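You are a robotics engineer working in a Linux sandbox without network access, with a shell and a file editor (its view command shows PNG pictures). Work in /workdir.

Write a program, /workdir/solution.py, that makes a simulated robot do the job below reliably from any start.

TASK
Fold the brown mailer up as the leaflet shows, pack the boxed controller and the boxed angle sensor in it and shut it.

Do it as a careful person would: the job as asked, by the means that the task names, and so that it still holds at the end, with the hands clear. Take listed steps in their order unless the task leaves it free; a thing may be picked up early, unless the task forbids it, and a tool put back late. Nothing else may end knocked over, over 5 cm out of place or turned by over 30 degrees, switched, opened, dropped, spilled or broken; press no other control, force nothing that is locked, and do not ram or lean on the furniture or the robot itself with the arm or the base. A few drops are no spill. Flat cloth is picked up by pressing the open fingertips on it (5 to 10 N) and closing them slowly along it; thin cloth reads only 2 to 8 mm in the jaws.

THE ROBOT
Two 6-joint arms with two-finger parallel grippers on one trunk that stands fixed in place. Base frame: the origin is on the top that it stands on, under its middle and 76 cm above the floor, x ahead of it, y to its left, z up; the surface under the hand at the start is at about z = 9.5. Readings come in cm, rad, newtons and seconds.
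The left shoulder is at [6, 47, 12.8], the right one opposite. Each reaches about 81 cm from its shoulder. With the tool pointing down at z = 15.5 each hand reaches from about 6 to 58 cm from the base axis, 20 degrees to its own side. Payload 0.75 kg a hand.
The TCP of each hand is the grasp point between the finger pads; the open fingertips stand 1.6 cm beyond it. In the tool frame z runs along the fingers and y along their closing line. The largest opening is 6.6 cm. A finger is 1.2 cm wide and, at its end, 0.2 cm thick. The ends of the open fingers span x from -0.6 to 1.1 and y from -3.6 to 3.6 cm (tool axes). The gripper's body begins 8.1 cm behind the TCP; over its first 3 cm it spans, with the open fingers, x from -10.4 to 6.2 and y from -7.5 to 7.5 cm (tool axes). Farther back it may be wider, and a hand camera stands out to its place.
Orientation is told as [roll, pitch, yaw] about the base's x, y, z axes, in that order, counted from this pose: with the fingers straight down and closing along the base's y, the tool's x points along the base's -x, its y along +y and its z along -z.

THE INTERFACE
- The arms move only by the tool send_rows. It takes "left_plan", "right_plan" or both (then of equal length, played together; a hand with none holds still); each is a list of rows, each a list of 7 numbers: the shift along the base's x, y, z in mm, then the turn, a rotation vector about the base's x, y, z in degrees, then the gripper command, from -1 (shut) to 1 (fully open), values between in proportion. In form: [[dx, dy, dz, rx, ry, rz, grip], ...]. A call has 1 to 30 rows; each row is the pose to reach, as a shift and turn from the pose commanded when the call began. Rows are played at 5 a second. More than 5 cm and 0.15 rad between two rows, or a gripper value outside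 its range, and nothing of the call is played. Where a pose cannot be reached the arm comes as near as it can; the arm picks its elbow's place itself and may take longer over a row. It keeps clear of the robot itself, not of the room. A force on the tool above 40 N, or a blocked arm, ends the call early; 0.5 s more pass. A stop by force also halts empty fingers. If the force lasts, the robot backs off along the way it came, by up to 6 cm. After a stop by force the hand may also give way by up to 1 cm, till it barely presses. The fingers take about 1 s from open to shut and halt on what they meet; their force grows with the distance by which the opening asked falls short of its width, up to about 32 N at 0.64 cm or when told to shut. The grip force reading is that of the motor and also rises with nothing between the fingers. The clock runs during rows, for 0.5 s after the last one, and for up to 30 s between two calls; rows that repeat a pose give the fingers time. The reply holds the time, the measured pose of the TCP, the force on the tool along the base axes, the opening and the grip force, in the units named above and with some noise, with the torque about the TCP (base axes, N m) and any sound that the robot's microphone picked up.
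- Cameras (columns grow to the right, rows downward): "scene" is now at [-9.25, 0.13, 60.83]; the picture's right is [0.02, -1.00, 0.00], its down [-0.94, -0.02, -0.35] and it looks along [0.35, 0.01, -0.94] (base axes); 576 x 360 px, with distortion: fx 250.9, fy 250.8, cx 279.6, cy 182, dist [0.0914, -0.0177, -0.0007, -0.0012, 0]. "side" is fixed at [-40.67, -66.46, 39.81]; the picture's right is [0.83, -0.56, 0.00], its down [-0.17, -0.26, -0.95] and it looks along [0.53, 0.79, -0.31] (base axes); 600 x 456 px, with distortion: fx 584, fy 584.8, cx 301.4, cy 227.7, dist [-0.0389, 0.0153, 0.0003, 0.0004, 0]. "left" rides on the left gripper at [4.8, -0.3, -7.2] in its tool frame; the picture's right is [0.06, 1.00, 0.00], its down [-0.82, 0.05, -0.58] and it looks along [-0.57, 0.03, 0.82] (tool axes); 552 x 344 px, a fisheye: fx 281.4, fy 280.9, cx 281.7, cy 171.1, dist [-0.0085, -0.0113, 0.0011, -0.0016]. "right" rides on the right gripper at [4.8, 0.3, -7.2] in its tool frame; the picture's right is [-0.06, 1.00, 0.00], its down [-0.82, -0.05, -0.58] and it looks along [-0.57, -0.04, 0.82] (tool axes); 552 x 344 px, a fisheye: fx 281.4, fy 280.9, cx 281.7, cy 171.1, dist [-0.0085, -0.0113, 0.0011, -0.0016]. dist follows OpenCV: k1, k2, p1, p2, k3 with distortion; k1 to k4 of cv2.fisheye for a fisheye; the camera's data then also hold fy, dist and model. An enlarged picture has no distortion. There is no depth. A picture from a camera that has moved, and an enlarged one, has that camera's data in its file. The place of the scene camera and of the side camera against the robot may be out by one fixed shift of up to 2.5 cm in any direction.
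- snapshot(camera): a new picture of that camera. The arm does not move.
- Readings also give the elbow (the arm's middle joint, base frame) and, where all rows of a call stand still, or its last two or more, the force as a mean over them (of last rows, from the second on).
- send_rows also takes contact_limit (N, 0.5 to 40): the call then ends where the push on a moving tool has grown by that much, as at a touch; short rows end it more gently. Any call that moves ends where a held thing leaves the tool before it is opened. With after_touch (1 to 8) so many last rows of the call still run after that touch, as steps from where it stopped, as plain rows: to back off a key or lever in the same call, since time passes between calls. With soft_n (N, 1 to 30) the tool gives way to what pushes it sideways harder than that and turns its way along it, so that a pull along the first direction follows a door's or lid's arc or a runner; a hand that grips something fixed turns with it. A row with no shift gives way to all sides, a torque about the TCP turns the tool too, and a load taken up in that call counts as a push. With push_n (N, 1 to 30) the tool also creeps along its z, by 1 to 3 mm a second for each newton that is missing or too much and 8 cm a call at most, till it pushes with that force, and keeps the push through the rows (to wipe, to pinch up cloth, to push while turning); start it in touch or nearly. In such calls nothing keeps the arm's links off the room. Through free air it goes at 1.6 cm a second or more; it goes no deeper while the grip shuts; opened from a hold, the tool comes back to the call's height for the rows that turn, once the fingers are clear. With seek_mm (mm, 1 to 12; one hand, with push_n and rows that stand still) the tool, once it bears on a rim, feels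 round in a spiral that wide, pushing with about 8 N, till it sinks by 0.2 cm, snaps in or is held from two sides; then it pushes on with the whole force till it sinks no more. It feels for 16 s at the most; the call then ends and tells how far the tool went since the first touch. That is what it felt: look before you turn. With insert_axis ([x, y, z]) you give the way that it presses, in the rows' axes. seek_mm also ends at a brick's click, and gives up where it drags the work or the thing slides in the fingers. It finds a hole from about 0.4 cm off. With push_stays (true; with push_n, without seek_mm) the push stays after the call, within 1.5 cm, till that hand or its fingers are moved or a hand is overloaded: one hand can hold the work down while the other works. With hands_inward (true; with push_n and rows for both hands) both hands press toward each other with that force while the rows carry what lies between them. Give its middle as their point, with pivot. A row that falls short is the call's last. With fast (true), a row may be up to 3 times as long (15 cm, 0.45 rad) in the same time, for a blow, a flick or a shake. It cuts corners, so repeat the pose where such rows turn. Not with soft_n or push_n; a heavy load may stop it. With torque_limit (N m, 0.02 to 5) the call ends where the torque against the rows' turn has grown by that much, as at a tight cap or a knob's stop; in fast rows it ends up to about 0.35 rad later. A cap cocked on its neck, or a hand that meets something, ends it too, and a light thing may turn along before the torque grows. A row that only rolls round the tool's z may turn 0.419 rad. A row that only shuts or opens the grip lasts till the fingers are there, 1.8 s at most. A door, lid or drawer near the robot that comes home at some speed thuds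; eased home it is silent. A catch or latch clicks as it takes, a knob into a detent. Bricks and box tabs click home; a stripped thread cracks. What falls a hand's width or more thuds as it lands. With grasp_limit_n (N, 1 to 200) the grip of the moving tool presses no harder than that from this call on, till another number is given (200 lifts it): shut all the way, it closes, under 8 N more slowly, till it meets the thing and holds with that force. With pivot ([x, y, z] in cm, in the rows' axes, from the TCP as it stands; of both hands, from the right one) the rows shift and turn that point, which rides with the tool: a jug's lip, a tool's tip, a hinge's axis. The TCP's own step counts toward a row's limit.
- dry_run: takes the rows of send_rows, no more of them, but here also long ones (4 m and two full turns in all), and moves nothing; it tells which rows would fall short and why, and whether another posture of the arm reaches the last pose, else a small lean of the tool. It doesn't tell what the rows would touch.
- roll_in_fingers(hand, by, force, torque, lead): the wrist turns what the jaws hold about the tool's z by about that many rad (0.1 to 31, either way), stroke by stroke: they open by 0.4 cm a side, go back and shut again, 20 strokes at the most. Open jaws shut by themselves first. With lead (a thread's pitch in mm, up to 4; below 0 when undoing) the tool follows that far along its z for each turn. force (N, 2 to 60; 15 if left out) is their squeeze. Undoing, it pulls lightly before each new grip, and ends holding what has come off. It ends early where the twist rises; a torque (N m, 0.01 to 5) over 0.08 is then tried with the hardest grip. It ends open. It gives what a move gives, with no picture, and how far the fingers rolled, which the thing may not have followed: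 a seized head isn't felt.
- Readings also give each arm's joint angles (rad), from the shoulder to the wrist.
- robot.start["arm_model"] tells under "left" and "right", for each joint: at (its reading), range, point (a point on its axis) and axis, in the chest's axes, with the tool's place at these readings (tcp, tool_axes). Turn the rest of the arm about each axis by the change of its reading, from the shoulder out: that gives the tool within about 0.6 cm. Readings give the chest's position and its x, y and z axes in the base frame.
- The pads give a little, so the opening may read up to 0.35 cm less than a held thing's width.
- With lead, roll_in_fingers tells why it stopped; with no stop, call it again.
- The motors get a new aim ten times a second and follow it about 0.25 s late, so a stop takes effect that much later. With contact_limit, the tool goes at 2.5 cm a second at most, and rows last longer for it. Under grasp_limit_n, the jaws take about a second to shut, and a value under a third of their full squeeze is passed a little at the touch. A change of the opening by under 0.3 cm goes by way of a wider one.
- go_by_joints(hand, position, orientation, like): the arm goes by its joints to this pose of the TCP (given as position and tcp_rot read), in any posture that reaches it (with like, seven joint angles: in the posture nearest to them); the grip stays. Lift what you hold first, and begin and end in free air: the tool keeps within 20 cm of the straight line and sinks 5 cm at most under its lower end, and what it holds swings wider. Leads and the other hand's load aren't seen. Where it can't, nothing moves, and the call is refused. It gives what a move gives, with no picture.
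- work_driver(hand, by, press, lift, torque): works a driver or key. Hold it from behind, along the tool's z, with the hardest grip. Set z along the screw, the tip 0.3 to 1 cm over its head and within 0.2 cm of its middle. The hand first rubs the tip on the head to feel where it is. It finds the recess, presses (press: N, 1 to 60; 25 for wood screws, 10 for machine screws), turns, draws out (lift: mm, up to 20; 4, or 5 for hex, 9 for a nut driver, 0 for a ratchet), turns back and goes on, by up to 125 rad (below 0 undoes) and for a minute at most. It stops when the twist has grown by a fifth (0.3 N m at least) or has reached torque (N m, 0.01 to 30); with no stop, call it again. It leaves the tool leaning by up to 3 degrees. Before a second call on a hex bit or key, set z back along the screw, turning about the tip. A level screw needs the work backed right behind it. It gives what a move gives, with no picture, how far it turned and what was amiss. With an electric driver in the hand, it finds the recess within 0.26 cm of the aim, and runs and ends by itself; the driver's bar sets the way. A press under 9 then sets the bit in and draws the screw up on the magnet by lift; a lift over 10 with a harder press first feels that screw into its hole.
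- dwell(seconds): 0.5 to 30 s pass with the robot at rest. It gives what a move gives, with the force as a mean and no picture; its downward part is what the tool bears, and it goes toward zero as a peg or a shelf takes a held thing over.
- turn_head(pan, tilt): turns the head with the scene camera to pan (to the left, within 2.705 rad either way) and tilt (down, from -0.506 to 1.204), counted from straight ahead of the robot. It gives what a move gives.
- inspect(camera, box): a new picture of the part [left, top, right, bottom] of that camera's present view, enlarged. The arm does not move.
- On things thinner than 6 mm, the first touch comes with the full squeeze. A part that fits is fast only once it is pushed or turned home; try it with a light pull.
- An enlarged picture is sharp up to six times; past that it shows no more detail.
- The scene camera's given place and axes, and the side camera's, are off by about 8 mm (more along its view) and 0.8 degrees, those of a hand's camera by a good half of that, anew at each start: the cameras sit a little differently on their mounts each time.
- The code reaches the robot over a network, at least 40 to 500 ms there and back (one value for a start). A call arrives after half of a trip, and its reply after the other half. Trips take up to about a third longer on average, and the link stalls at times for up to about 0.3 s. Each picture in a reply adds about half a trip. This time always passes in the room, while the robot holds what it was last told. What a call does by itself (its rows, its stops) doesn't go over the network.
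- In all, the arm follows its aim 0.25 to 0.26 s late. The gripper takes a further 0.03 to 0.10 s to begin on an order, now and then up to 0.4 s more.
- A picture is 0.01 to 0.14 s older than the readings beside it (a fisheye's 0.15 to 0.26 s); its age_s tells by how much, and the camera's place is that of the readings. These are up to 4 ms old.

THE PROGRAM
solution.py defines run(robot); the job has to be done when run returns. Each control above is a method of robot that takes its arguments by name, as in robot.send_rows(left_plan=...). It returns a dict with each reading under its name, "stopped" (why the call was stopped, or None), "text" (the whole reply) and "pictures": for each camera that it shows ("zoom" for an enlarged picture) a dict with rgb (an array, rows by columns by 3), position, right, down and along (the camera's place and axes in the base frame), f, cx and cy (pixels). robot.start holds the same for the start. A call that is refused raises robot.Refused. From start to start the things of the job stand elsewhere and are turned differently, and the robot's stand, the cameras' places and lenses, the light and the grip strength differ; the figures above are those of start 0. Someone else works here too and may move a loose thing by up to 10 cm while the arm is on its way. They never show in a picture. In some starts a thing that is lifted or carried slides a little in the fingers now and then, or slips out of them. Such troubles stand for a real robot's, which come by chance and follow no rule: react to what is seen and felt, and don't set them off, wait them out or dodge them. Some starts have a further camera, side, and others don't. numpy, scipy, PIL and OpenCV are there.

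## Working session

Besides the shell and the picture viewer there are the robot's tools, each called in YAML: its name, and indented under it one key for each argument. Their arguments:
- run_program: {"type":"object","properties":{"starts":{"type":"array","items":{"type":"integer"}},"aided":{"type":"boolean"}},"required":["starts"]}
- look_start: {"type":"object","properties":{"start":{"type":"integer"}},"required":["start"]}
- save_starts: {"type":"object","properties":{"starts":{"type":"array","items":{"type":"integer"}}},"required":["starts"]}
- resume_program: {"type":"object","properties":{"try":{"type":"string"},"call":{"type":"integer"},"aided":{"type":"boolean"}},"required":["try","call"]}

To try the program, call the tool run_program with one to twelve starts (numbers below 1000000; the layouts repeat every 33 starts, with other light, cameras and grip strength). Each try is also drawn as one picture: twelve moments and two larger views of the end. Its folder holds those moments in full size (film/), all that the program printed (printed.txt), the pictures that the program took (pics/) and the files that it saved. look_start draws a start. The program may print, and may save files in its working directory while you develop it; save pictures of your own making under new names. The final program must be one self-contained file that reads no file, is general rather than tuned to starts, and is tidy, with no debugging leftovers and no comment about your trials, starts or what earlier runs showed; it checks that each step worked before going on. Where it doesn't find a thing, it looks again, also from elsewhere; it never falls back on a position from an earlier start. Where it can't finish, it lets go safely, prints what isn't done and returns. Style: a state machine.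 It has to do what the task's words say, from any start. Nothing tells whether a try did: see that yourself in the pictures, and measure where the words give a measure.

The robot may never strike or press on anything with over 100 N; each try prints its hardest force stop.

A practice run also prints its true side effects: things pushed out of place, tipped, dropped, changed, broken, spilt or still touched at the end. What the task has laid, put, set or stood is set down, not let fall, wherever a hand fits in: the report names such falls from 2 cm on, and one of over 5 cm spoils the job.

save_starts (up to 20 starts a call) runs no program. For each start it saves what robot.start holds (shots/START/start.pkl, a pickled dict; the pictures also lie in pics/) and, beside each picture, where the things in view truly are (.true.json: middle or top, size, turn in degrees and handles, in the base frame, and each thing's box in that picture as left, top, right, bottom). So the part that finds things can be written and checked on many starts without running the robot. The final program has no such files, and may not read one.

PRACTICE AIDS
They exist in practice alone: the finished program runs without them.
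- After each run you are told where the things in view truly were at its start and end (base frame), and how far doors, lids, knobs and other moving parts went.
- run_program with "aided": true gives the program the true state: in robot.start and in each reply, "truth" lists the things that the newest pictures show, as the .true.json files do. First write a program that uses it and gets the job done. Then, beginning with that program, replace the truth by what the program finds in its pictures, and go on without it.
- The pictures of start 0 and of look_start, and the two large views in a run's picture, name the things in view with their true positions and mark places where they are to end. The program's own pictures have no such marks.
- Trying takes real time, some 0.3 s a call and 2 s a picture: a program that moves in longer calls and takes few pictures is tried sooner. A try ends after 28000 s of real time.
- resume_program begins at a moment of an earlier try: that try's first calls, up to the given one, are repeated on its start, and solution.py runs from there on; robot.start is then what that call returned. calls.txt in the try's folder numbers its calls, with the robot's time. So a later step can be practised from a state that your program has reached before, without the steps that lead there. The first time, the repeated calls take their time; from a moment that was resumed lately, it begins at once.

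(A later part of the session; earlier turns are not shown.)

```bash
cd /workdir && cat src/e_job.py
```

```text
# ---------------------------------------------------------------- the job

HIGH = 24.0
SHUT = -0.7
PARKED = {'left': Pose(vec(19, 31, HIGH), tool_axes(-Z, -Y), OPEN), 'right': Pose(vec(14, -17, 22), tool_axes(-Z, X), OPEN)}
HUB = vec(13, -15, 12)
SHELF = (19.5, 24.5)
PACKING = (13, 11.8, 20)
SHUTTING = (14, 14.5, 168)
LOOKOUT = Pose(vec(14, -3, 12), tool_axes(slant(90, 20), Y), OPEN)
FINGER_RIM = np.array([(x, y, -6.5) for x in (-2.3, 2.3) for y in (-5.9, 5.9)])
HAND_RIM = np.array([(-11.3, 2.3, -12), (-11.3, -2.3, -12), (5.8, 0, -9.7), (0, 7.5, -10), (0, -7.5, -10)])
BERTHS = {'controller': 1.2, 'angle sensor': -3.0}
CHECKPOINTS = {
    'wake': ('find the mailer', ()),
    'survey': ('find the mailer', ()),
    'bring_to_edge': ('fold the front wall', ('front wall',)),
    'turn_to_back': ('fold the back wall', ('back wall', 'front wall')),
    'turn_to_side': ('fold the side walls', ('{} inner wall', '{} outer wall', '{} front ear', '{} back ear', 'front wall')),
    'turn_to_pack': ('pack both boxed parts', ()),
    'hold_tuck': ('fold the wings and the tuck flap', ('{} lid wing', 'tuck flap')),
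    'lean_lid': ('shut the lid', ('lid', 'tuck flap')),
}
SURVEY = {'left': ((0, 0, -90), (-10, 35, 180), (-20, 35, 60), (0, 0, 0)), 'right': ((90, 10, 90), (100, 35, 0), (80, 35, 170))}


class Job:
    """The states of the job. Each is a method that does one step, checks it and gives the name of the next state."""

    def __init__(self, robot):
        self.robot = robot
        self.hands = Hands(robot)
        self.eyes = Eyes(robot, self.hands)
        self.mailer = None
        self.edge = None
        self.hold = None
        self.side = 'left'
        self.ears = []
        self.unpacked = list(PARCELS)
        self.load = None
        self.source = None
        self.checkpoint = 'wake'
        self.tries = collections.Counter()

    def step(self, state):
        """Runs a state. One that fails leads to a retreat, a fresh look and another try from the last checkpoint."""
        if state in CHECKPOINTS:
            self.checkpoint = state
        try:
            return getattr(self, state)()
        except (Failed, self.robot.Refused) as trouble:
            print(f'{state}: {trouble}')
            SAY('FAILED', state, trouble)
            return 'recover' if self.may_try('recover', 5) else 'give_up'

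    def may_try(self, what, limit):
        """Counts one more try of something at this stage of the job, and tells whether that is within the limit."""
        key = (what, self.checkpoint, self.side, len(self.unpacked))
        self.tries[key] += 1
        return self.tries[key] <= limit

    def look(self, loose=None, leeway=2.5, **how):
        """Finds the mailer anew; it must lie within `leeway` of where it was expected."""
        before, self.mailer = self.mailer, self.eyes.look(self.mailer, loose or {}, **how)
        if not self.lies_at((*before.origin[:2], before.yaw), leeway):
            raise Failed('the mailer is not where it should be')
        return self.mailer

    def lies_at(self, station, leeway=2.0):
        return np.linalg.norm(self.mailer.origin[:2] - station[:2]) < leeway and abs(wrap(self.mailer.yaw - station[2])) < 4 * leeway

    def expect(self, name, least):
        if self.mailer.fold[name] < least:
            raise Failed(f'the {name} stays at {self.mailer.fold[name]:.0f} degrees')

    def retreat(self, hand):
        """Frees a hand of the mailer, draws it clear and parks it."""
        arm = self.hands[hand]
        with contextlib.suppress(Failed):
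            if self.hold and self.hold[0] == hand:
                self.let_go()
            elif arm.aim.tip[2] < 20:
                pose = self.within_reach(hand, arm.pose.opened(arm.aim.opening))
                packing = hand == 'right' and self.checkpoint == 'turn_to_pack'
                if arm.width > 0.07 and not packing:
                    pose = pose.opened(OPEN)
                elif arm.width > arm.aim.opening + 0.3 and not self.load:
                    pose = pose.opened(min(OPEN, arm.width + 1))
                clear = pose.shifted(6 * Z) if packing else pose.back(5)
                self.hands.move(speed=1.5, free=False, **{hand: [pose, self.within_reach(hand, clear)]})
        with contextlib.suppress(Failed):
            self.rise(hand)
        self.hands.reset(hand)
        self.park(hand)

    def recover(self):
        if self.load and not self.has_load():
            self.load = self.hands.holder = None
        for hand in sorted(HANDS, key=lambda hand: self.hands.holder == hand):
            self.retreat(hand)
        if self.checkpoint not in ('wake', 'survey'):
            self.look({name.format(self.side): 15 for name in CHECKPOINTS[self.checkpoint][1]}, np.inf)
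        return self.checkpoint

    def give_up(self):
        tasks = [task for task, _ in CHECKPOINTS.values()]
        print('Not done:', ', '.join(dict.fromkeys(tasks[list(CHECKPOINTS).index(self.checkpoint):])))
        for hand in HANDS:
            with contextlib.suppress(Failed, self.robot.Refused):
                self.retreat(hand)
        if self.load and self.has_load():
            with contextlib.suppress(Failed, self.robot.Refused):
                self.relay(self.source.back(9).opened(self.hands['right'].aim.opening))
                self.set_down(self.source)
        return 'done'

    def rise(self, hand):
        self.hands.move(speed=3.5, **{hand: self.above(hand, self.hands[hand].aim)})

    def above(self, hand, pose):
        """The pose lifted clear of the mailer, and straightened or drawn toward the shoulder if the arm needs that."""
        pose = pose.at_height(max(pose.tip[2], HIGH if hand == 'left' else 14))
        if hand == 'left':
            pose = pose.shifted(max(0, 17 - pose.tip[1], 17 - pose.back(12).tip[1]) * Y)
        for _ in range(40):
            joints = self.hands[hand].joints_for(pose)
            if np.linalg.norm(pose.back(21.6).tip - SHOULDER[hand]) > 58.5:
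                pose = pose.shifted(0.5 * SIDES[hand] * -Y)
            elif joints is None or joints[4] > JOINT_HIGH[4] - 0.08:
                pose = pose.turned(turn(2 * unit(np.cross(Z, pose.axes[:, 2]))), pose.tip)
        return pose

    def within_reach(self, hand, pose):
        """The pose, leant about its tip toward the shoulder as far as the arm needs that."""
        for _ in range(30):
            wrist = pose.back(21.6).tip - SHOULDER[hand]
            if np.linalg.norm(wrist) > 59.3:
                pose = pose.turned(turn(unit(np.cross(pose.axes[:, 2], wrist))), pose.tip)
        return pose

    def park(self, hand):
        self.approach(hand, PARKED[hand].opened(self.hands[hand].aim.opening) if hand == 'right' and self.load else PARKED[hand])

    def wake(self):
        for hand in HANDS:
            self.hands.reset(hand)
        self.hands.move(speed=3.5, **{hand: self.hands[hand].aim.shifted(-7 * X + Z) for hand in HANDS})
        self.hands.travel(**PARKED)
        return 'survey'

    def find_blank(self):
        """The flat blank, an enlarged view of it, and that view put in its true place; looks from several angles."""
        eyes = self.eyes
        eyes.scene_fix = (np.zeros(3), np.zeros(3))
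        for pan, aside in ((0.15, 0), (0.35, 8), (0, 8)):
            self.hands.take(self.robot.turn_head(pan=pan, tilt=1.2))
            if aside:
                self.hands.travel(left=PARKED['left'].shifted(aside * vec(0.5, 1, 0.8)))
            blank = search(Mailer((10, 20), -90), eyes.wide(), 20, 180)
            close = eyes.close(np.array([blank.at(u, v) for u in (-22, 0, 22) for v in ((-6, 6) if u else (-13, 28))]))
            placed, _, agree, share = eyes.place_camera(blank, close, blank.origin, [np.zeros(3)])
            if share > 0.7 and agree > 150:
                return blank, close, placed
        raise Failed('the flat blank is not to be found')

    def survey(self):
        """Uses the flat blank as the target by which to calibrate the cameras and the arms."""
        eyes = self.eyes
        blank, close, placed = self.find_blank()
        shots, shifts, middle = [], {hand: [] for hand in HANDS}, blank.at(0, 4) * [1, 1, 0]
        for hand in HANDS:
            for toward, tilt, bulk in SURVEY[hand]:
                self.hands.travel(**{hand: self.viewpoint(hand, middle, tool_axes(slant(toward, tilt), level(bulk)))})
                arm, given = self.hands[hand], eyes.snapshot(hand)
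                shift = mount_shift(given, *forward(hand, arm.joints))
                shifts[hand] += [] if shift is None else [shift]
                pose = arm.pose
                guess = eyes.mounted(hand, given, arm.joints, arm.zero, eyes.mount[hand])
                seen, covariance, agree, share = eyes.place_camera(blank, guess, pose.tip, [a * pose.axes[:, 2] for a in (0, -6, 6)])
                if share > 0.7 and agree > 70:
                    weight = np.linalg.cholesky(np.linalg.inv(covariance + np.diag([0.06] * 3 + [0.25] * 3) ** 2)).T
                    shots.append((hand, arm.joints, given, seen, pose.tip, weight))
            self.park(hand)
        if min(sum(shot[0] == hand for shot in shots) for hand in HANDS) < 2:
            raise Failed('the hands did not get a good view of the blank')
        self.mailer = eyes.solve(blank, (close, placed), shots, shifts)
        self.look(leeway=0.4)
        self.edge = table_edge(eyes.wide())
        return 'bring_to_edge'

    def viewpoint(self, hand, target, axes):
        """A pose within reach from which the hand's camera looks at the target, or as near to it as may be."""
        sight = axes @ unit(vec(-0.45, 0, 0.9))
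        tip = target + 13 * sight / sight[2]
        tip[:2] = np.clip(tip[:2], (-8, 14), (22, 28)) if hand == 'left' else np.clip(tip[:2], (12, -5), (17, 14))
        pose = Pose(tip, axes, OPEN)
        while np.linalg.norm(pose.back(21.6).tip - SHOULDER[hand]) > 57:
            pose = pose.shifted(-Y)
        return pose

    # ---- holding the mailer

    def approach(self, hand, pose):
        """Goes over the mailer to a pose beside or above it."""
        self.rise(hand)
        route = self.hands.swing(hand, self.above(hand, pose))
        self.hands.move(speed=5, hold=1, fast=True, **{hand: [self.above(hand, step) for step in route]})

    def wall_pose(self, hand, mailer, name, along, bulk, lean=0, depth=3.0):
        """The pose that holds a standing wall from above, `along` its top from the middle."""
        axes, _ = mailer.frames()[name]
        if name == 'front wall':
            tip, down, run = mailer.on(name, along, -HALF_DEPTH - WALL + depth), axes[:, 1], axes[:, 0]
        elif name == 'tuck flap':
            tip, down, run = mailer.on(name, along, TUCK_HINGE + TUCK - depth), -axes[:, 1], axes[:, 0]
        else:
            s = SIDES[name.split()[0]]
            tip, down, run = mailer.on(name, s * (SIDE_HINGE + WALL - depth), along, 0.28), -s * axes[:, 0], axes[:, 1]
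        return Pose(tip, tool_axes(cos(lean) * down + sin(lean) * run, bulk * run), SHUT)

    def take_hold(self, hand, name, along, bulk, lean=0, depth=3.0):
        def pose():
            return self.wall_pose(hand, self.mailer, name, along, bulk, lean, depth)

        def over():
            return self.within_reach(hand, pose().back(5).opened(3.6))

        self.approach(hand, over())
        self.look()
        self.mailer.fold['front wall'] = max(52, self.mailer.fold['front wall'])
        self.hands.move(speed=1.5, hold=1, **{hand: [over(), pose().opened(3.6)]})
        self.hands.move(hold=2, free=False, **{hand: pose()})
        self.note_hold(hand, name)

    def note_hold(self, hand, name):
        SHOW('hold', hand)
        if self.hands[hand].width < 0.07:
            raise Failed(f'the {hand} hand has not got the {name}')
        axes, origin = self.mailer.frames()[name]
        pose = self.hands[hand].pose
        self.hands.holder = hand
        self.hold = (hand, name, Pose((pose.tip - origin) @ axes, axes.T @ pose.axes, SHUT))

    def holding(self, mailer):
        """Where the holding hand must be for the mailer to lie like this."""
        _, name, local = self.hold
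        axes, origin = mailer.frames()[name]
        return Pose(origin + axes @ local.tip, axes @ local.axes, SHUT)

    def carry(self, path, speed=2.0):
        self.hands.move(speed=speed, free=False, **{self.hold[0]: [self.holding(mailer) for mailer in path]})
        self.mailer = path[-1]

    def slide(self, *stations, lift=0.15):
        """Slides the held mailer to the last station (x, y, yaw, fold of the front wall), by way of those still ahead."""
        def lying(station, lift):
            return self.mailer.placed(*station[:3], lift).folded({'front wall': station[3]})

        end = stations[-1][2]
        middle = (stations[0][2] + end) / 2
        path, here = [], vec(*self.mailer.origin[:2], middle + wrap(self.mailer.yaw - middle), self.mailer.fold['front wall'])
        for station in [station for station in stations if abs(station[2] - end) < abs(here[2] - end) + 15]:
            station = np.r_[station, here[len(station):]]
            count = int(abs(station - here)[2:].max() / 5) + 1
            path += [lying(here + (station - here) * k / count, lift) for k in range(count + 1)]
            here = station
        self.carry(path + [lying(here, 0)])

    def bring(self, grip, *stations, lift=0.15):
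        """Has the left hand put the mailer at the last station, unless it lies there already."""
        while self.hold or not self.lies_at(stations[-1]):
            if not self.may_try('bring', 8):
                raise Failed('the mailer does not go where it is led')
            if not self.hold:
                self.take_hold('left', *grip)
            self.slide(*stations, lift=lift)
            self.let_go()
            self.park('left')
            self.look({'front wall': 12, 'back wall': 4, 'lid': 4, 'tuck flap': 4})

    def let_go(self):
        hand = self.hold[0]
        arm = self.hands[hand]
        pose = self.within_reach(hand, arm.aim.shifted(max(0, arm.pose.tip[2] - arm.aim.tip[2]) * Z))
        self.hands.holder = self.hold = None
        clear = self.within_reach(hand, pose.opened(4.4).back(5.5))
        self.hands.move(free=False, **{hand: [pose, pose.opened(1.2), pose.opened(2), pose.opened(4.4), clear]})
        self.rise(hand)

    def pressing(self, hand, pose, depth):
        """The aim at which the soft arm presses straight down at this pose, giving by that much."""
        return pose.shifted(depth * (0.45 * unit((SHOULDER[hand] - pose.tip) * [1, 1, 0]) - Z))

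    def press(self, hand, pose, depth):
        """Comes down on card that lies on the table until the arm gives by about that much."""
        arm = self.hands[hand]
        self.hands.move(**{hand: pose.shifted(1.2 * Z)})
        for _ in range(4):
            self.hands.move(speed=0.5, free=False, hold=1, **{hand: pose.shifted(-depth * Z)})
            SHOW('press', hand)
< truncated lines 301-365 >
...0))
        return 'turn_to_back'

    def turn_to_back(self):
        self.bring(('front wall', 0, 1), (3, 19.5, -90), (3, 19.5, 30, 100), (min(9.5, self.edge + 22), 22.5, 90, 68))
        if self.mailer.fold['back wall'] > 76:
            return 'turn_to_side'
        return 'crease_front' if self.mailer.fold['front wall'] < 50 and self.may_try('crease', 1) else 'fold_back'

    def fold_back(self):
        """The right hand pins a side flap; the left one swings the lid over and presses the back wall's crease in."""
        def pin():
            return Pose(self.mailer.at(-16.5, 2.5, 0.2), tool_axes(slant(138, 38), level(48)), SHUT)

        def behind(angle, v, tilt):
            ahead = self.mailer.yaw - 90
            tip = self.mailer.folded({'back wall': angle}).on('back wall', -3, v, -0.5)
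            return Pose(tip, tool_axes(slant(ahead, tilt), level(ahead)), SHUT)

        def at_lid(angle):
            return behind(angle, 24, np.interp(angle, (70, 140), (45, 10)))

        def at_wall(angle):
            return behind(angle, 10.2, np.interp(angle, (95, 140), (55, 10)))

        first = self.mailer.fold['back wall'] - 11

        def outside():
            return behind(first, 28.5, 45) if first < 20 else at_lid(first - 8)

        self.approach('left', outside())
        self.approach('right', pin())
        self.look()
        self.press('right', pin(), 0.9)
        self.hands.move(speed=3.5, left=[outside().shifted(self.mailer.along(0, 1, 7)), outside()])
        self.hands.move(speed=1.8, free=False, hold=1, left=[at_lid(angle) for angle in np.r_[first:146:5]])
        self.mailer = self.mailer.folded({'back wall': 136, 'lid': 9})
        self.look({'back wall': 8, 'lid': 8, 'tuck flap': 6})
        self.hands.move(speed=1.2, free=False, left=[at_lid(144), behind(141, 19, 10), behind(140, 14, 10)]
                        + [at_wall(140)])
        self.hands.move(speed=0.3, free=False, left=[at_wall(angle) for angle in (148, 157)])
        SHOW('crease', 'left')
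        depth = 0
        while self.hands['left'].pose.tip[2] > 2.4 and depth < 3 and self.hands['left'].force[2] < 32:
            depth += min(0.5, self.hands['left'].pose.tip[2] - 2.15)
            self.hands.move(speed=0.25, free=False, left=self.pressing('left', at_wall(157), depth))
            SHOW('crease', 'left')
        self.mailer = self.mailer.folded({'back wall': 91, 'lid': 0, 'tuck flap': 0, 'left back ear': -27, 'right back ear': -27})
        self.hands.move(speed=1.5, free=False, left=[at_wall(angle) for angle in np.r_[156:84:-8]] + [at_wall(84).back(4)])
        self.hands.move(free=False, right=pin().shifted(4 * Z))
        self.park('right')
        self.hands.move(speed=3.5, left=self.hands['left'].aim.shifted(self.mailer.along(0, 2.5, 0)))
        self.rise('left')
        self.look({'back wall': 10, 'front wall': 12, 'lid': 5, 'tuck flap': 4, 'left back ear': 9, 'right back ear': 9})
        self.expect('back wall', 76)
        return 'turn_to_side'

    # ---- the side walls

    def turn_to_side(self):
        if self.side == 'left':
            self.bring(('front wall', 3, -1), (8.5, 18, 40, 82), (8.8, 15.2, -14, 78))
        else:
            self.bring(('left outer wall', -1, -1, 6), (9.5, 20.5, -10), (9, 21, 30), (11.5, 20, 70), (10.5, 15, 120), (10.8, 10.4, 153))
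        return 'check_side' if self.mailer.fold[f'{self.side} outer wall'] > 78 else 'hold_for_side'

    def hold_for_side(self):
        """The right hand takes the mailer and bears it down on the table, so that it does not swivel when pushed."""
        if self.side == 'left':
            self.take_hold('right', 'front wall', 6, 1, -8, 2.5)
            self.slide((9, 16.9, -12, 82))
        else:
            self.take_hold('right', 'left outer wall', -2, -1, 0, 3.3)
            self.slide((10.5, 10.6, 152))
        pose = self.pressing('right', self.hands['right'].aim, 1.1)
        self.hands.move(speed=0.5, free=False, right=pose.turned(turn(self.mailer.along(0, 4 * (self.side == 'right'))), pose.tip))
        SHOW('bear', 'right')
        self.look({'front wall': 5})
        if self.mailer.fold[f'{self.side} outer wall'] >= 25:
            return 'straighten_back'
        self.ears = ['front', 'back']
        return 'fold_ear'

    def come_to(self, pose):
        """Brings the left hand to a pose in free air: straight if it is at work nearby, else from above."""
        if self.hands['left'].aim.tip[2] > 20:
            self.approach('left', pose)
        self.hands.move(speed=3, left=pose)

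    def ear_pose(self, wall, angle):
        """The shut hand with its fingertips on an ear's outer face; they climb, so that the ear does not dig in."""
        s, k = SIDES[self.side], 1 if wall == 'back' else -1
        tip = self.mailer.at(s * (EAR_HINGE + 3.1 * cos(angle) + 0.4 * sin(angle)), k * (HALF_DEPTH - 3.1 * sin(angle) + 0.4 * cos(angle)),
                             np.interp(angle, (20, 120), (0.9, 1.7)))
        swing = np.interp(angle, (50, 130), (0, 22 if wall == 'back' else -10))
        fingers = slant(heading(self.mailer.along(-s * cos(swing), sin(swing))), 54)
        return Pose(tip, tool_axes(fingers, self.mailer.along(0, 0.2 * (wall == 'front'), 1)), SHUT)

    def fold_ear(self):
        """Pushes the next ear in, far enough for it to stay across the mailer's open end."""
        arm, wall = self.hands['left'], self.ears[0]
        name, away = f'{self.side} {wall} ear', self.mailer.along(SIDES[self.side] * 4.5, 0, 2.5)
        rest = min(0, self.mailer.fold[name])
        start = self.ear_pose(wall, rest - 35).shifted(self.mailer.along(0, rest / 40 * (1 if wall == 'front' else -1)))
        self.come_to(start.shifted(away))
        self.hands.move(speed=3, left=start)
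        self.hands.move(speed=0.8, free=False, hold=1, left=[self.ear_pose(wall, angle) for angle in np.linspace(rest - 15, 167, 13)])
        SHOW('ear', 'left')
        missed = np.linalg.norm((arm.pose.tip - arm.aim.tip)[:2]) > 0.6
        self.hands.move(speed=1.2, free=False, left=[self.ear_pose(wall, angle) for angle in np.r_[140:59:-20]]
                        + [self.ear_pose(wall, 60).shifted(away)])
        self.mailer = self.mailer.folded({name: 20 if missed else 82})
        self.look({name: 20, f'{wall} wall': 5}, hands=['left'])
        if (not missed and self.mailer.fold[name] > 62) or not self.may_try('ear', 4):
            self.ears.pop(0)
        return 'fold_ear' if self.ears else 'raise_side'

    def across(self, inner, outer):
        """The pose with its two fingertips at these points (u, w) of the side in hand, leaning away from the lid."""
        s = SIDES[self.side]
        tilt = np.degrees(np.arctan2(inner[1] - outer[1], outer[0] - inner[0]))
        v, lean = (-1.0, 11) if self.side == 'left' else (0.4, np.interp(tilt, (28, 45), (27, 8)))
        inner, outer = self.mailer.at(s * inner[0], v, inner[1]), self.mailer.at(s * outer[0], v, outer[1])
        fingers = self.mailer.along(-s * sin(tilt) * cos(lean), sin(lean), -cos(tilt) * cos(lean))
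        return Pose((inner + outer) / 2, tool_axes(fingers, self.mailer.along(0, s)), np.linalg.norm(inner - outer))

    def raise_side(self):
        """Lifts the mailer a little to get a finger under the side flap, and swings that flap upright."""
        def scoop(u, w):
            return self.across((u - OPEN * cos(45), w + OPEN * sin(45)), (u, w))

        def arc(angle):
            return scoop(SIDE_HINGE + 11 * cos(angle) + 0.1 * sin(angle), 11 * sin(angle) - 0.1 * cos(angle))

        down = self.hands['right'].aim
        if self.hands['left'].aim.tip[2] > 20:
            self.approach('left', scoop(23, 10))
        self.hands.move(speed=3.5, left=Pose(scoop(23, 10).tip, self.hands['left'].aim.axes, SHUT))
        self.hands.travel(left=scoop(23, 10))
        self.hands.move(speed=3.5, left=scoop(23, 0.9))
        tipped = down.turned(turn(self.mailer.along(0, -12)), self.mailer.at(-SIDE_HINGE, 0, 1)).shifted(2.6 * Z)
        self.hands.move(speed=1, free=False, right=down.shifted(5 * Z) if self.side == 'left' else tipped)
        self.hands.move(speed=1.5, free=False, left=[scoop(19.3, 0.9), scoop(19.1, 2.2)])
        self.hands.move(speed=1, free=False, right=down)
        self.hands.move(speed=1.5, free=False, left=[arc(angle) for angle in np.r_[15:104:8]])
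        SHOW('up')
        self.hands.move(speed=2, free=False, left=[arc(angle) for angle in np.r_[85:34:-10]] + [arc(35).back(5)])
        self.mailer = self.mailer.folded({f'{self.side} outer wall': 42})
        self.look({f'{self.side} outer wall': 20, 'back wall': 6}, hands=['left'])
        self.expect(f'{self.side} outer wall', 25)
        return 'straighten_back'

    def straighten_back(self):
        """Nudges the lid forward by its wing, for a back wall that leans outward lifts its ear into the roll's way."""
        axes, v = self.across((0, 1), (1, 0)).axes, 7.6

        def at(u, v, w):
            return Pose(self.mailer.at(u, v, w), axes, SHUT)

        if self.side == 'left' and self.mailer.fold['back wall'] < 85:
            self.come_to(at(-17, 0, 13))
            self.hands.move(speed=3, left=[at(-16, 10.5, 13), at(-10.5, 10.5, 11)])
            for _ in range(5):
                self.hands.move(speed=0.8, free=False, left=[at(-10.5, v, 11), at(-10.5, 10.5, 11)])
                self.mailer = self.mailer.folded({'back wall': 85})
                angle = self.look({'back wall': 6, 'left outer wall': 9}).fold['back wall']
                if angle > 85.5:
                    break
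                v -= (87.5 - angle) / 3.3
            self.hands.move(speed=3, left=[at(-16, 10.5, 13), at(-19, 2, 13)])
        return 'roll_side'

    def on_flap(self, outer, top, inner, reach=18.4):
        """The point (u, w) on the back of the inner wall, with the side's three creases at these angles."""
        side, s = self.side, SIDES[self.side]
        mailer = self.mailer.folded({f'{side} outer wall': outer, f'{side} wall top': top, f'{side} inner wall': inner})
        local = (mailer.on(f'{side} inner wall', s * reach, 0, -0.2) - mailer.origin) @ mailer.axes
        return vec(s * local[0], local[2])

    def pinch(self, u, w):
        """One fingertip at (u, w) inside the mailer, and the other at the outer face of the upright side wall."""
        return self.across((u, w), (SIDE_HINGE + 0.15, w + 0.08 * (SIDE_HINGE + 0.15 - u)))

    def roll_side(self):
        """One finger rolls the flap over the ears and leads its edge down, while the other backs the outer wall."""
        side, fold = self.side, self.mailer.fold
        first, curl = max(6, fold[f'{side} outer wall'] - 16), fold[f'{side} wall top'] + fold[f'{side} inner wall']

        def push(outer, top, inner, tilt):
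            point = self.on_flap(outer, max(top, curl - inner), inner)
            opening = np.clip((SIDE_HINGE + 0.45 - point[0]) / cos(tilt), 0.3, OPEN)
            return self.across(point, point + opening * vec(cos(tilt), -sin(tilt)))

        def cup(outer):
            point = vec(SIDE_HINGE + 4.2 * cos(outer) + 0.15 * sin(outer), 4.2 * sin(outer) - 0.15 * cos(outer))
            return self.across(point + OPEN * vec(-cos(45), sin(45)), point)

        def straddle(inner, reach, height):
            return self.across(self.on_flap(90, 90, inner, reach), (SIDE_HINGE + 0.15, height))

        if curl < 50:
            raising = [push(angle, 0, 0, 45) for angle in np.linspace(first, 82, 6)]
            rolling = [push(92, 5, 5, 45), push(92, 30, 6, 45), push(92, 55, 7, 42), push(92, 80, 8, 36)]
        else:
            raising, rolling = [cup(angle) for angle in np.linspace(first, 82, 6)], []
        self.come_to(raising[0].shifted(self.mailer.along(SIDES[side] * 5.5 * cos(first), 0, 4.5 * sin(first))))
        self.hands.move(speed=1.5, left=raising[0])
        self.hands.move(speed=1, free=False, left=raising[1:])
        if side == 'left':
            upright = turn((fold['front wall'] - 89.5) * self.mailer.along(1, 0))
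            pose = self.hands['right'].aim.turned(upright, self.mailer.at(0, -HALF_DEPTH, -1.1))
            self.hands.move(speed=0.5, free=False, right=self.within_reach('right', pose))
        self.hands.move(speed=1, free=False, left=rolling + [straddle(10, 18.4, 3.2)])
        if side == 'right':
            self.let_go()
            self.park('right')
        self.hands.heard = ''
        self.hands.move(speed=1, free=False, left=[straddle(25, 19, 3), straddle(40, 19.6, 2.4), straddle(55, 20, 1.7)])
        self.hands.move(speed=1, free=False, left=[self.pinch(*point) for point in ((5.2, 1.4), (5.8, 1.5), (6.3, 1.9), (6.8, 2.4), (7.3, 2.8))])
        parts = ('outer wall', 'wall top', 'inner wall', 'front ear', 'back ear')
        self.mailer = self.mailer.folded({'front wall': 87, **{f'{side} {part}': 90 for part in parts}})
        return 'lock_side'

    def lock_side(self):
        """Squeezes the doubled wall and draws it down until its tab clicks into the floor, then presses it home."""
        arm, grip = self.hands['left'], self.pinch(7.7, 2.8)
        if arm.aim.tip[2] > 20:
            self.come_to(grip.opened(3.6).back(5.5))
            self.hands.move(speed=1, free=False, left=grip.opened(3.6))
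        self.hands.move(speed=1, free=False, hold=2, left=grip.opened(0.55))
        SHOW('squeezed', 'left')
        thickness = arm.width
        if not 0.6 < thickness < 1.1:
            raise Failed(f'the {self.side} wall is not doubled')
        for squeeze in (0.23, 0.29, 0.18, 0.33):
            if 'click' in self.hands.heard:
                break
            firm = grip.opened(thickness - squeeze)
            self.hands.move(speed=1, free=False, hold=2, left=[grip.opened(1), firm])
            self.hands.move(speed=0.5, free=False, hold=1, left=self.pressing('left', firm, 1.5))
            SHOW('dragged', 'left')
            self.hands.move(free=False, left=[arm.pose.opened(firm.opening), arm.pose.opened(1)])
        top = arm.pose.opened(SHUT).at_height(CARD / 2 + WALL + 0.1).shifted(self.mailer.along(0, -0.6))
        over = top.shifted(1.5 * Z)
        self.hands.move(speed=1.5, free=False, left=[arm.pose.opened(3), over.opened(3)])
        self.hands.move(hold=2, left=over)
        self.hands.move(speed=0.5, free=False, hold=2, left=top.shifted(-0.5 * Z))
        SHOW('pressed', 'left')
        self.hands.move(free=False, left=[over, over.back(4)])
        self.rise('left')
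        if self.hold:
            self.let_go()
            self.park('right')
        return 'check_side'

    def check_side(self):
        self.look({f'{self.side} outer wall': 10, 'front wall': 9, 'back wall': 9})
        self.expect(f'{self.side} outer wall', 78)
        if 'click' not in self.hands.heard and self.may_try('lock', 2):
            return 'lock_side'
        if self.side == 'right':
            return 'turn_to_pack'
        self.side = 'right'
        self.hands.heard = ''
        return 'turn_to_side'
```

```bash
cd /workdir && cat src/c_arms.py src/d_eyes.py
```

```text
# ---------------------------------------------------------------- the arms

HANDS = ('left', 'right')
SHOULDER = {'left': vec(6, 47, 12.8), 'right': vec(6, -47, 12.8)}
JOINT_LOW = vec(-3.0, -1.78, 0.07, -3.0, -1.78, -3.0)
JOINT_HIGH = vec(3.0, 1.19, 3.05, 3.0, 2.15, 3.0)
STRETCHED = 0.8
TOOL_ON_WRIST = np.array([[0, 0, 1.0], [0, 1, 0], [-1, 0, 0]])
TOOL_DOWN = np.diag([-1.0, 1, -1])
FINGERTIP = vec(0.4, 0, 1.62)
OPEN = 6.6


class Failed(Exception):
    """A step did not work."""


class Pose:
    """The point between the fingertips, the tool's axes and the opening of the jaws (below 0: squeezing)."""

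    def __init__(self, tip, axes, opening):
        self.tip, self.axes, self.opening = tip, axes, opening

    @property
    def tcp(self):
        return self.tip - self.axes @ FINGERTIP

    def shifted(self, shift):
        return Pose(self.tip + shift, self.axes, self.opening)

    def opened(self, opening):
        return Pose(self.tip, self.axes, opening)

    def back(self, distance):
        return self.shifted(-distance * self.axes[:, 2])

    def at_height(self, z):
        return self.shifted((z - self.tip[2]) * Z)

    def turned(self, rotation, about):
        return Pose(about + rotation @ (self.tip - about), rotation @ self.axes, self.opening)

    def toward(self, other, t):
        return Pose(self.tip + t * (other.tip - self.tip), turn(t * turn_vector(other.axes @ self.axes.T)) @ self.axes,
                    self.opening + t * (other.opening - self.opening))


def tool_axes(fingers, bulk):
    """The fingers point one way, and the bulky side of the hand, toward which its camera looks, about another."""
    fingers = unit(fingers)
    back = unit((bulk @ fingers) * fingers - bulk)
    return np.stack([back, np.cross(fingers, back), fingers], 1)


def slant(toward, tilt):
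    """The direction that points down, tilted toward a heading."""
    return sin(tilt) * level(toward) - cos(tilt) * Z


def about(axis, radians):
    return cv2.Rodrigues(axis * radians)[0]


def forward(hand, q):
    """The TCP and the tool's axes at these joint angles."""
    s = SIDES[hand]
    axes = about(Z, s * q[0]) @ about(Y, q[1])
    elbow = SHOULDER[hand] + axes @ vec(6, 0, 30)
    axes = axes @ about(Y, q[2] - np.pi / 2)
    wrist = elbow + 30 * axes[:, 0]
    axes = axes @ about(X, s * q[3]) @ about(Y, q[4]) @ about(X, s * q[5])
    return wrist + 20 * axes[:, 0], axes @ TOOL_ON_WRIST


def inverse(hand, tcp, axes, near=None):
    """Joint angles for a pose: the posture nearest to `near`, else the one with the wrist bent down."""
    s = SIDES[hand]
    span = tcp - 20 * axes[:, 2] - SHOULDER[hand]
    azimuth, distance, upper = np.arctan2(span[1], span[0]), np.linalg.norm(span), np.hypot(6, 30)
    if not 3 < distance < upper + 30:
        return None
    rise = np.arcsin(span[2] / distance) + np.arccos((upper ** 2 + distance ** 2 - 900) / (2 * upper * distance))
    shoulder = np.arctan2(30, 6) - rise
    elbow = np.pi - np.arccos((upper ** 2 + 900 - distance ** 2) / (60 * upper)) + np.arctan2(6, 30)
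    rest = (about(Z, azimuth) @ about(Y, shoulder + elbow - np.pi / 2)).T @ axes @ TOOL_ON_WRIST.T
    twist, bend, roll = np.arctan2(rest[1, 0], -rest[2, 0]), np.arccos(np.clip(rest[0, 0], -1, 1)), np.arctan2(*rest[0, 1:])
    q = vec(s * azimuth, shoulder, elbow, s * twist, bend, s * roll)
    flipped = (q * [1, 1, 1, 1, -1, 1] + np.pi * vec(1, 1, 1, 2, 1, 2)) % (2 * np.pi) - np.pi
    return flipped if near is not None and abs(flipped - near).sum() < abs(q - near).sum() else q


def shortfall(reply):
    return max(map(float, re.findall(r'short by ([\d.]+) cm', reply['text'])), default=0)


class Arm:
    """One arm: what it was told, where it truly is, and how to lead it so that sag and friction cancel."""

    def __init__(self, hand, reply):
        self.hand = hand
        self.zero = np.zeros(6)
        self.drift = np.zeros(6)
        self.read(reply)
        self.anchor(forward(hand, self.joints), OPEN)

    def read(self, reply):
        def get(name):
            return np.array(reply[f'{self.hand}_{name}'], float)

        rough = np.delete(get('joint angles'), 2)
        fine = inverse(self.hand, get('position'), Rotation.from_euler('xyz', get('tcp_rot')).as_matrix() @ TOOL_DOWN, rough)
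        self.joints = rough if fine is None or abs(fine - rough).max() > 0.05 else fine
        self.width, self.force = float(get('grip_width')), get('ft_force')

    def pose_at(self, joints, opening):
        tcp, axes = forward(self.hand, joints + self.zero)
        return Pose(tcp + axes @ FINGERTIP, axes, opening)

    @property
    def pose(self):
        return self.pose_at(self.joints, self.width)

    def calibrate(self, zero):
        self.zero = zero
        self.aim = self.pose_at(self.aim_joints, self.aim.opening)

    def joints_for(self, pose, near=None):
        """The joint readings at which the hand truly has this pose, or None where it is out of reach."""
        q = inverse(self.hand, pose.tcp, pose.axes, near)
        if q is None:
            return None
        within = np.clip(q - self.zero, JOINT_LOW, JOINT_HIGH)
        return within if abs(q - self.zero - within).max() < 0.04 else None

    def slack(self, q):
        """How far each joint sags from its command, and how far friction lets it stay off that."""
        tcp, axes = forward(self.hand, q)
        radius = np.linalg.norm((tcp - 10 * axes[:, 2] - SHOULDER[self.hand])[:2])
        return vec(0, 0.5 * radius, 4.5, -1.5, 3, 0) / 1000, vec(3, 5 + 0.27 * radius, 8.5, 2.5, 4, 3) / 1000

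    def anchor(self, command, opening):
        self.command, self.aim_joints = command, self.joints
        self.aim = self.pose_at(self.joints, opening)
        told = inverse(self.hand, *command, self.joints)
        sag, friction = self.slack(self.joints)
        self.way = np.zeros(6) if told is None else np.clip((sag + told - self.joints) / friction, -1, 1)

    def lead(self, pose):
        """Takes a pose as the next aim and gives the TCP and axes to command for it."""
        q = self.joints_for(pose, self.aim_joints)
        if q is None or abs(q - self.aim_joints).max() > 1.2:
            raise Failed(f'the {self.hand} hand cannot reach {np.round(pose.tip, 1)}')
        self.way = np.clip(self.way + (q - self.aim_joints) / 0.002, -1, 1)
        self.aim, self.aim_joints = pose, q
        sag, friction = self.slack(q)
        self.command = forward(self.hand, q - sag - self.drift + friction * self.way)
        return self.command

    def plan(self, poses):
        """The rows of one call that lead through these poses."""
        origin, start_axes = self.command
        return [[*(10 * (tcp - origin)).tolist(), *turn_vector(axes @ start_axes.T).tolist(),
                 float(np.clip(2 * pose.opening / OPEN - 1, -1, 1))] for pose in poses for tcp, axes in [self.lead(pose)]]

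    def learn(self, before):
        """Takes up part of the error with which the joints that moved came to rest in free air."""
        if self.aim_joints[2] > STRETCHED:
            error = np.clip(self.joints - self.aim_joints, -0.015, 0.015) * (abs(self.joints - before) > 0.004)
            self.drift = np.clip(self.drift + 0.35 * error, -0.012, 0.012)


class Hands:
    """Moves both arms along true poses."""

    def __init__(self, robot):
        self.robot = robot
        self.arms = {hand: Arm(hand, robot.start) for hand in HANDS}
        self.heard = ''
        self.holder = None

    def __getitem__(self, hand):
        return self.arms[hand]

    def take(self, reply):
        for arm in self.arms.values():
            arm.read(reply)
        self.heard += reply['text']

    def reset(self, hand):
        """Makes the commanded pose known again; the hand must be in free air."""
        arm = self.arms[hand]
        tcp, axes = forward(hand, arm.joints)
        self.take(self.robot.go_by_joints(hand=hand, position=tcp.tolist(), like=np.insert(arm.joints, 2, 0).tolist(),
                                          orientation=Rotation.from_matrix(axes @ TOOL_DOWN).as_euler('xyz').tolist()))
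        arm.anchor((tcp, axes), arm.aim.opening)

    def move(self, speed=2.5, hold=0, free=True, fast=False, **paths):
        """Leads each named hand through its pose or poses, at most `speed` cm a row; `free` if nothing is touched."""
        paths = {hand: path if isinstance(path, list) else [path] for hand, path in paths.items()}
        rows = {hand: [self.arms[hand].aim] for hand in paths}
        for i in range(max(map(len, paths.values()))):
            legs = {hand: (rows[hand][-1], path[min(i, len(path) - 1)]) for hand, path in paths.items()}
            count = max(max(np.linalg.norm(b.tip - a.tip) / speed, abs(b.opening - a.opening) / 1.5, 0.5,
                            np.linalg.norm(turn_vector(b.axes @ a.axes.T)) / (12 if fast else 5.5)) for a, b in legs.values())
            count = int(np.ceil(count - 1e-6))
            for hand, (a, b) in legs.items():
                rows[hand] += [a.toward(b, (k + 1) / count) for k in range(count)]
        rows = {hand: poses[1:] + poses[-1:] * hold for hand, poses in rows.items()}
        for hand, poses in rows.items():
            copy.copy(self.arms[hand]).plan(poses)
        first, count = 0, len(next(iter(rows.values())))
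        aims = {hand: [arm.aim] * count for hand, arm in self.arms.items()}
        for _ in range(25):
            played = self.play({hand: poses[first:first + 30] for hand, poses in rows.items()}, free, fast)
            first += played
            if first >= count:
                return
            if played < 30:
                rows = {**aims, **rows}
        raise Failed('the move was stopped again and again')

    def play(self, rows, free, fast):
        """Sends one call's rows and tells how many were played; card slipping past idle fingers only interrupts them."""
        before = {hand: arm.joints for hand, arm in self.arms.items()}
        plans = {hand + '_plan': self.arms[hand].plan(poses) for hand, poses in rows.items()}
        steps = np.concatenate([np.diff(np.array(plan)[:, :6], axis=0, prepend=0) for plan in plans.values()])
        fast = fast or np.linalg.norm(steps[:, :3], axis=1).max() > 49 or np.linalg.norm(steps[:, 3:], axis=1).max() > 8.4
        reply = self.robot.send_rows(**plans, fast=bool(fast))
        self.take(reply)
        if shortfall(reply) > 1:
            raise Failed('an arm fell short of its aim')
        if not reply['stopped']:
            for hand in rows if free else ():
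                self.arms[hand].learn(before[hand])
            return 30
        for hand, arm in self.arms.items():
            arm.anchor(forward(hand, arm.joints if hand in rows else before[hand]), arm.aim.opening)
        slipped = re.search(r'row (\d+) \((\w+) hand\): the held thing left', reply['stopped'])
        if not slipped or slipped[2] == self.holder:
            raise Failed(f'the move was stopped: {reply["stopped"]}')
        return int(slipped[1]) - 1

    def swing(self, hand, goal):
        """The poses along which a hand gets to a goal by turning each joint evenly."""
        arm = self.arms[hand]
        end = arm.joints_for(goal)
        if end is None:
            raise Failed(f'the {hand} hand cannot reach {np.round(goal.tip, 1)}')
        fine = [arm.pose_at(arm.aim_joints + t * (end - arm.aim_joints), goal.opening) for t in np.linspace(0, 1, 41)]
        effort = np.cumsum([0] + [max(np.linalg.norm(b.tip - a.tip) / 4.6, np.linalg.norm(turn_vector(b.axes @ a.axes.T)) / 11)
                                  for a, b in zip(fine, fine[1:])])
        shares = np.interp(np.linspace(0, effort[-1], int(effort[-1]) + 2)[1:], effort, np.linspace(0, 1, 41))
        return [arm.pose_at(arm.aim_joints + t * (end - arm.aim_joints), goal.opening) for t in shares[:-1]] + [goal]

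    def reaches(self, hand, goal):
        """Whether the robot itself finds that a hand can go to this pose."""
        rows = copy.copy(self.arms[hand]).plan(self.swing(hand, goal))
        reply = self.robot.dry_run(**{hand + '_plan': rows[::-1][::len(rows) // 30 + 1][::-1]})
        SAY('  dry', reply['text'])
        return shortfall(reply) == 0

    def travel(self, **goals):
        self.move(speed=5, hold=1, fast=True, **{hand: self.swing(hand, goal) for hand, goal in goals.items()})

# ---------------------------------------------------------------- seeing and calibrating

JOINT_SPREAD = np.radians([1.6, 0.9, 0.9, 2.5, 2.0, 2.5])


class Eyes:
    """Takes pictures, corrects their cameras' places, and finds the mailer in them."""

    def __init__(self, robot, hands):
        self.robot, self.hands = robot, hands
        self.scene = None
        self.scene_fix = (np.zeros(3), np.zeros(3))
        self.mount = {hand: np.zeros(6) for hand in HANDS}

    def snapshot(self, camera):
        return View(self.robot.snapshot(camera=camera)['pictures'][camera])

    def wide(self):
        self.scene = self.snapshot('scene')
        return self.scene.moved(*self.scene_fix)

    def close(self, points):
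        """An enlarged part of the scene camera's view that holds these points."""
        pixels = self.scene.moved(*self.scene_fix).project(points)
        low, high = np.maximum(pixels.min(0) - 14, 0), np.minimum(pixels.max(0) + 14, self.scene.size)
        box = [int(v) for v in (*low, *high)]
        return View(self.robot.inspect(camera='scene', box=box)['pictures']['zoom']).moved(*self.scene_fix)

    def mounted(self, hand, view, joints, zero, mount):
        (tcp, axes), (true_tcp, true_axes) = forward(hand, joints), forward(hand, joints + zero)
        view = view.moved(axes @ mount[:3], axes @ mount[3:])
        return view.moved(true_tcp - tcp, turn_vector(true_axes @ axes.T), tcp)

    def from_hand(self, hand):
        arm = self.hands[hand]
        return self.mounted(hand, self.snapshot(hand), arm.joints, arm.zero, self.mount[hand])

    def place_camera(self, mailer, view, pivot, starts):
        """Where a camera must be to see the flat blank as it does: the view, its covariance, and the agreement."""
        results = []
        for start in starts:
            first = view.moved(np.zeros(3), start, pivot)
            x, covariance, agree, share = fit(lambda x: (mailer, [first.moved(x[:3], x[3:], pivot)]),
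                                              [1.2] * 3 + [4] * 3, (3, 2.2, 1.5, 1, 0.6, 0.4, 0.3))
            results.append((first.moved(x[:3], x[3:], pivot), covariance, agree, share))
        return max(results, key=lambda result: result[2])

    def solve(self, mailer, scene, shots, shifts):
        """Finds each arm's joint zeros and each camera's true place from pictures of the blank lying still."""
        given_scene, placed_scene = scene

        def unpack(x):
            return x[:3] * [1, 1, 0], x[2] * Z, {hand: x[3 + 12 * i:15 + 12 * i] for i, hand in enumerate(HANDS)}

        def difference(a, b, pivot):
            rotation = a.axes @ b.axes.T
            return np.r_[a.position + rotation @ (pivot - b.position) - pivot, turn_vector(rotation)]

        def misfit(x):
            shift, spin, arms = unpack(x)
            terms = [difference(placed_scene.moved(shift, spin, mailer.origin), given_scene, given_scene.position)
                     / [1.2, 1.2, 1.2, 0.8, 0.8, 0.8]]
            for hand, own in arms.items():
                known = len(shifts[hand]) > 0
                terms += [own[:6] / JOINT_SPREAD, own[9:] / 0.45,
                          (own[6:9] - np.median(shifts[hand], 0)) / 0.07 if known else own[6:9] / 0.4]
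            for hand, joints, given, placed, pivot, weight in shots:
                expected = self.mounted(hand, given, joints, arms[hand][:6], arms[hand][6:])
                terms.append(weight @ difference(placed.moved(shift, spin, mailer.origin), expected, pivot))
                terms.append((forward(hand, joints + arms[hand][:6])[0] - forward(hand, joints)[0]) / 0.8)
            return np.concatenate(terms)

        result = least_squares(misfit, np.zeros(27), loss='soft_l1', f_scale=2, x_scale='jac')
        shift, spin, arms = unpack(result.x)
        for hand, own in arms.items():
            self.hands[hand].calibrate(own[:6])
            self.mount[hand] = own[6:]
        fix = difference(placed_scene.moved(shift, spin, mailer.origin), given_scene, given_scene.position)
        self.scene_fix = (fix[:3], fix[3:])
        return Mailer(mailer.origin + shift, mailer.yaw + spin[2])

    def refine(self, mailer, views, loose, held):
        names = [name for name in mailer.fold if name in loose or 'top' not in name]

        def build(x):
            trial = copy.copy(mailer)
            trial.origin, trial.axes = mailer.origin + x[:3], turn(x[3:6]) @ mailer.axes
            trial.fold = {**mailer.fold, **{name: mailer.fold[name] + d for name, d in zip(names, x[6:])}}
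            return trial, views

        spread = [1.5, 1.5, 0.4 if held else 0.02, *[3 if held else 0.1] * 2, 8] + [loose.get(name, 1.5) for name in names]
        x, covariance, agree, share = fit(build, spread, (2.2, 1.6, 1.0, 0.6, 0.4, 0.3))
        found = build(x)[0]
        return found, agree, share

    def make_out(self, mailer, views, loose, held):
        frames = stacked_frames(mailer)
        views = views + [self.close(apply(frames[0][EDGE_PANEL], EDGE_POINT) + frames[1][EDGE_PANEL])]
        found, agree, share = self.refine(mailer, views, loose, held)
        for name in (name for name in loose if loose[name] >= 10):
            other = scan(found, views, name)
            if other is not found:
                results = (found, agree, share), self.refine(other, views, loose, held)
                found, agree, share = results[int(results[1][2] > share - 0.01)]
        return share * (agree > 40), found

    def look(self, mailer, loose, hands=(), held=False):
        """The mailer as it now is, given how it was expected.

        `loose` tells by how much which folds may be off; those off by 10 or more are tried at every angle."""
        if not held:
            mailer = Mailer(mailer.origin, mailer.yaw).folded(mailer.fold)
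        views = [self.from_hand(hand) for hand in hands]
        results = [self.make_out(mailer, views, loose, held)]
        if results[0][0] < 0.8:
            results.append(self.make_out(search(mailer, self.wide(), 14, 60), views, loose, held))
        share, found = max(results, key=lambda result: result[0])
        if share < 0.62:
            raise Failed('the mailer is not to be made out in the pictures')
        return found
```

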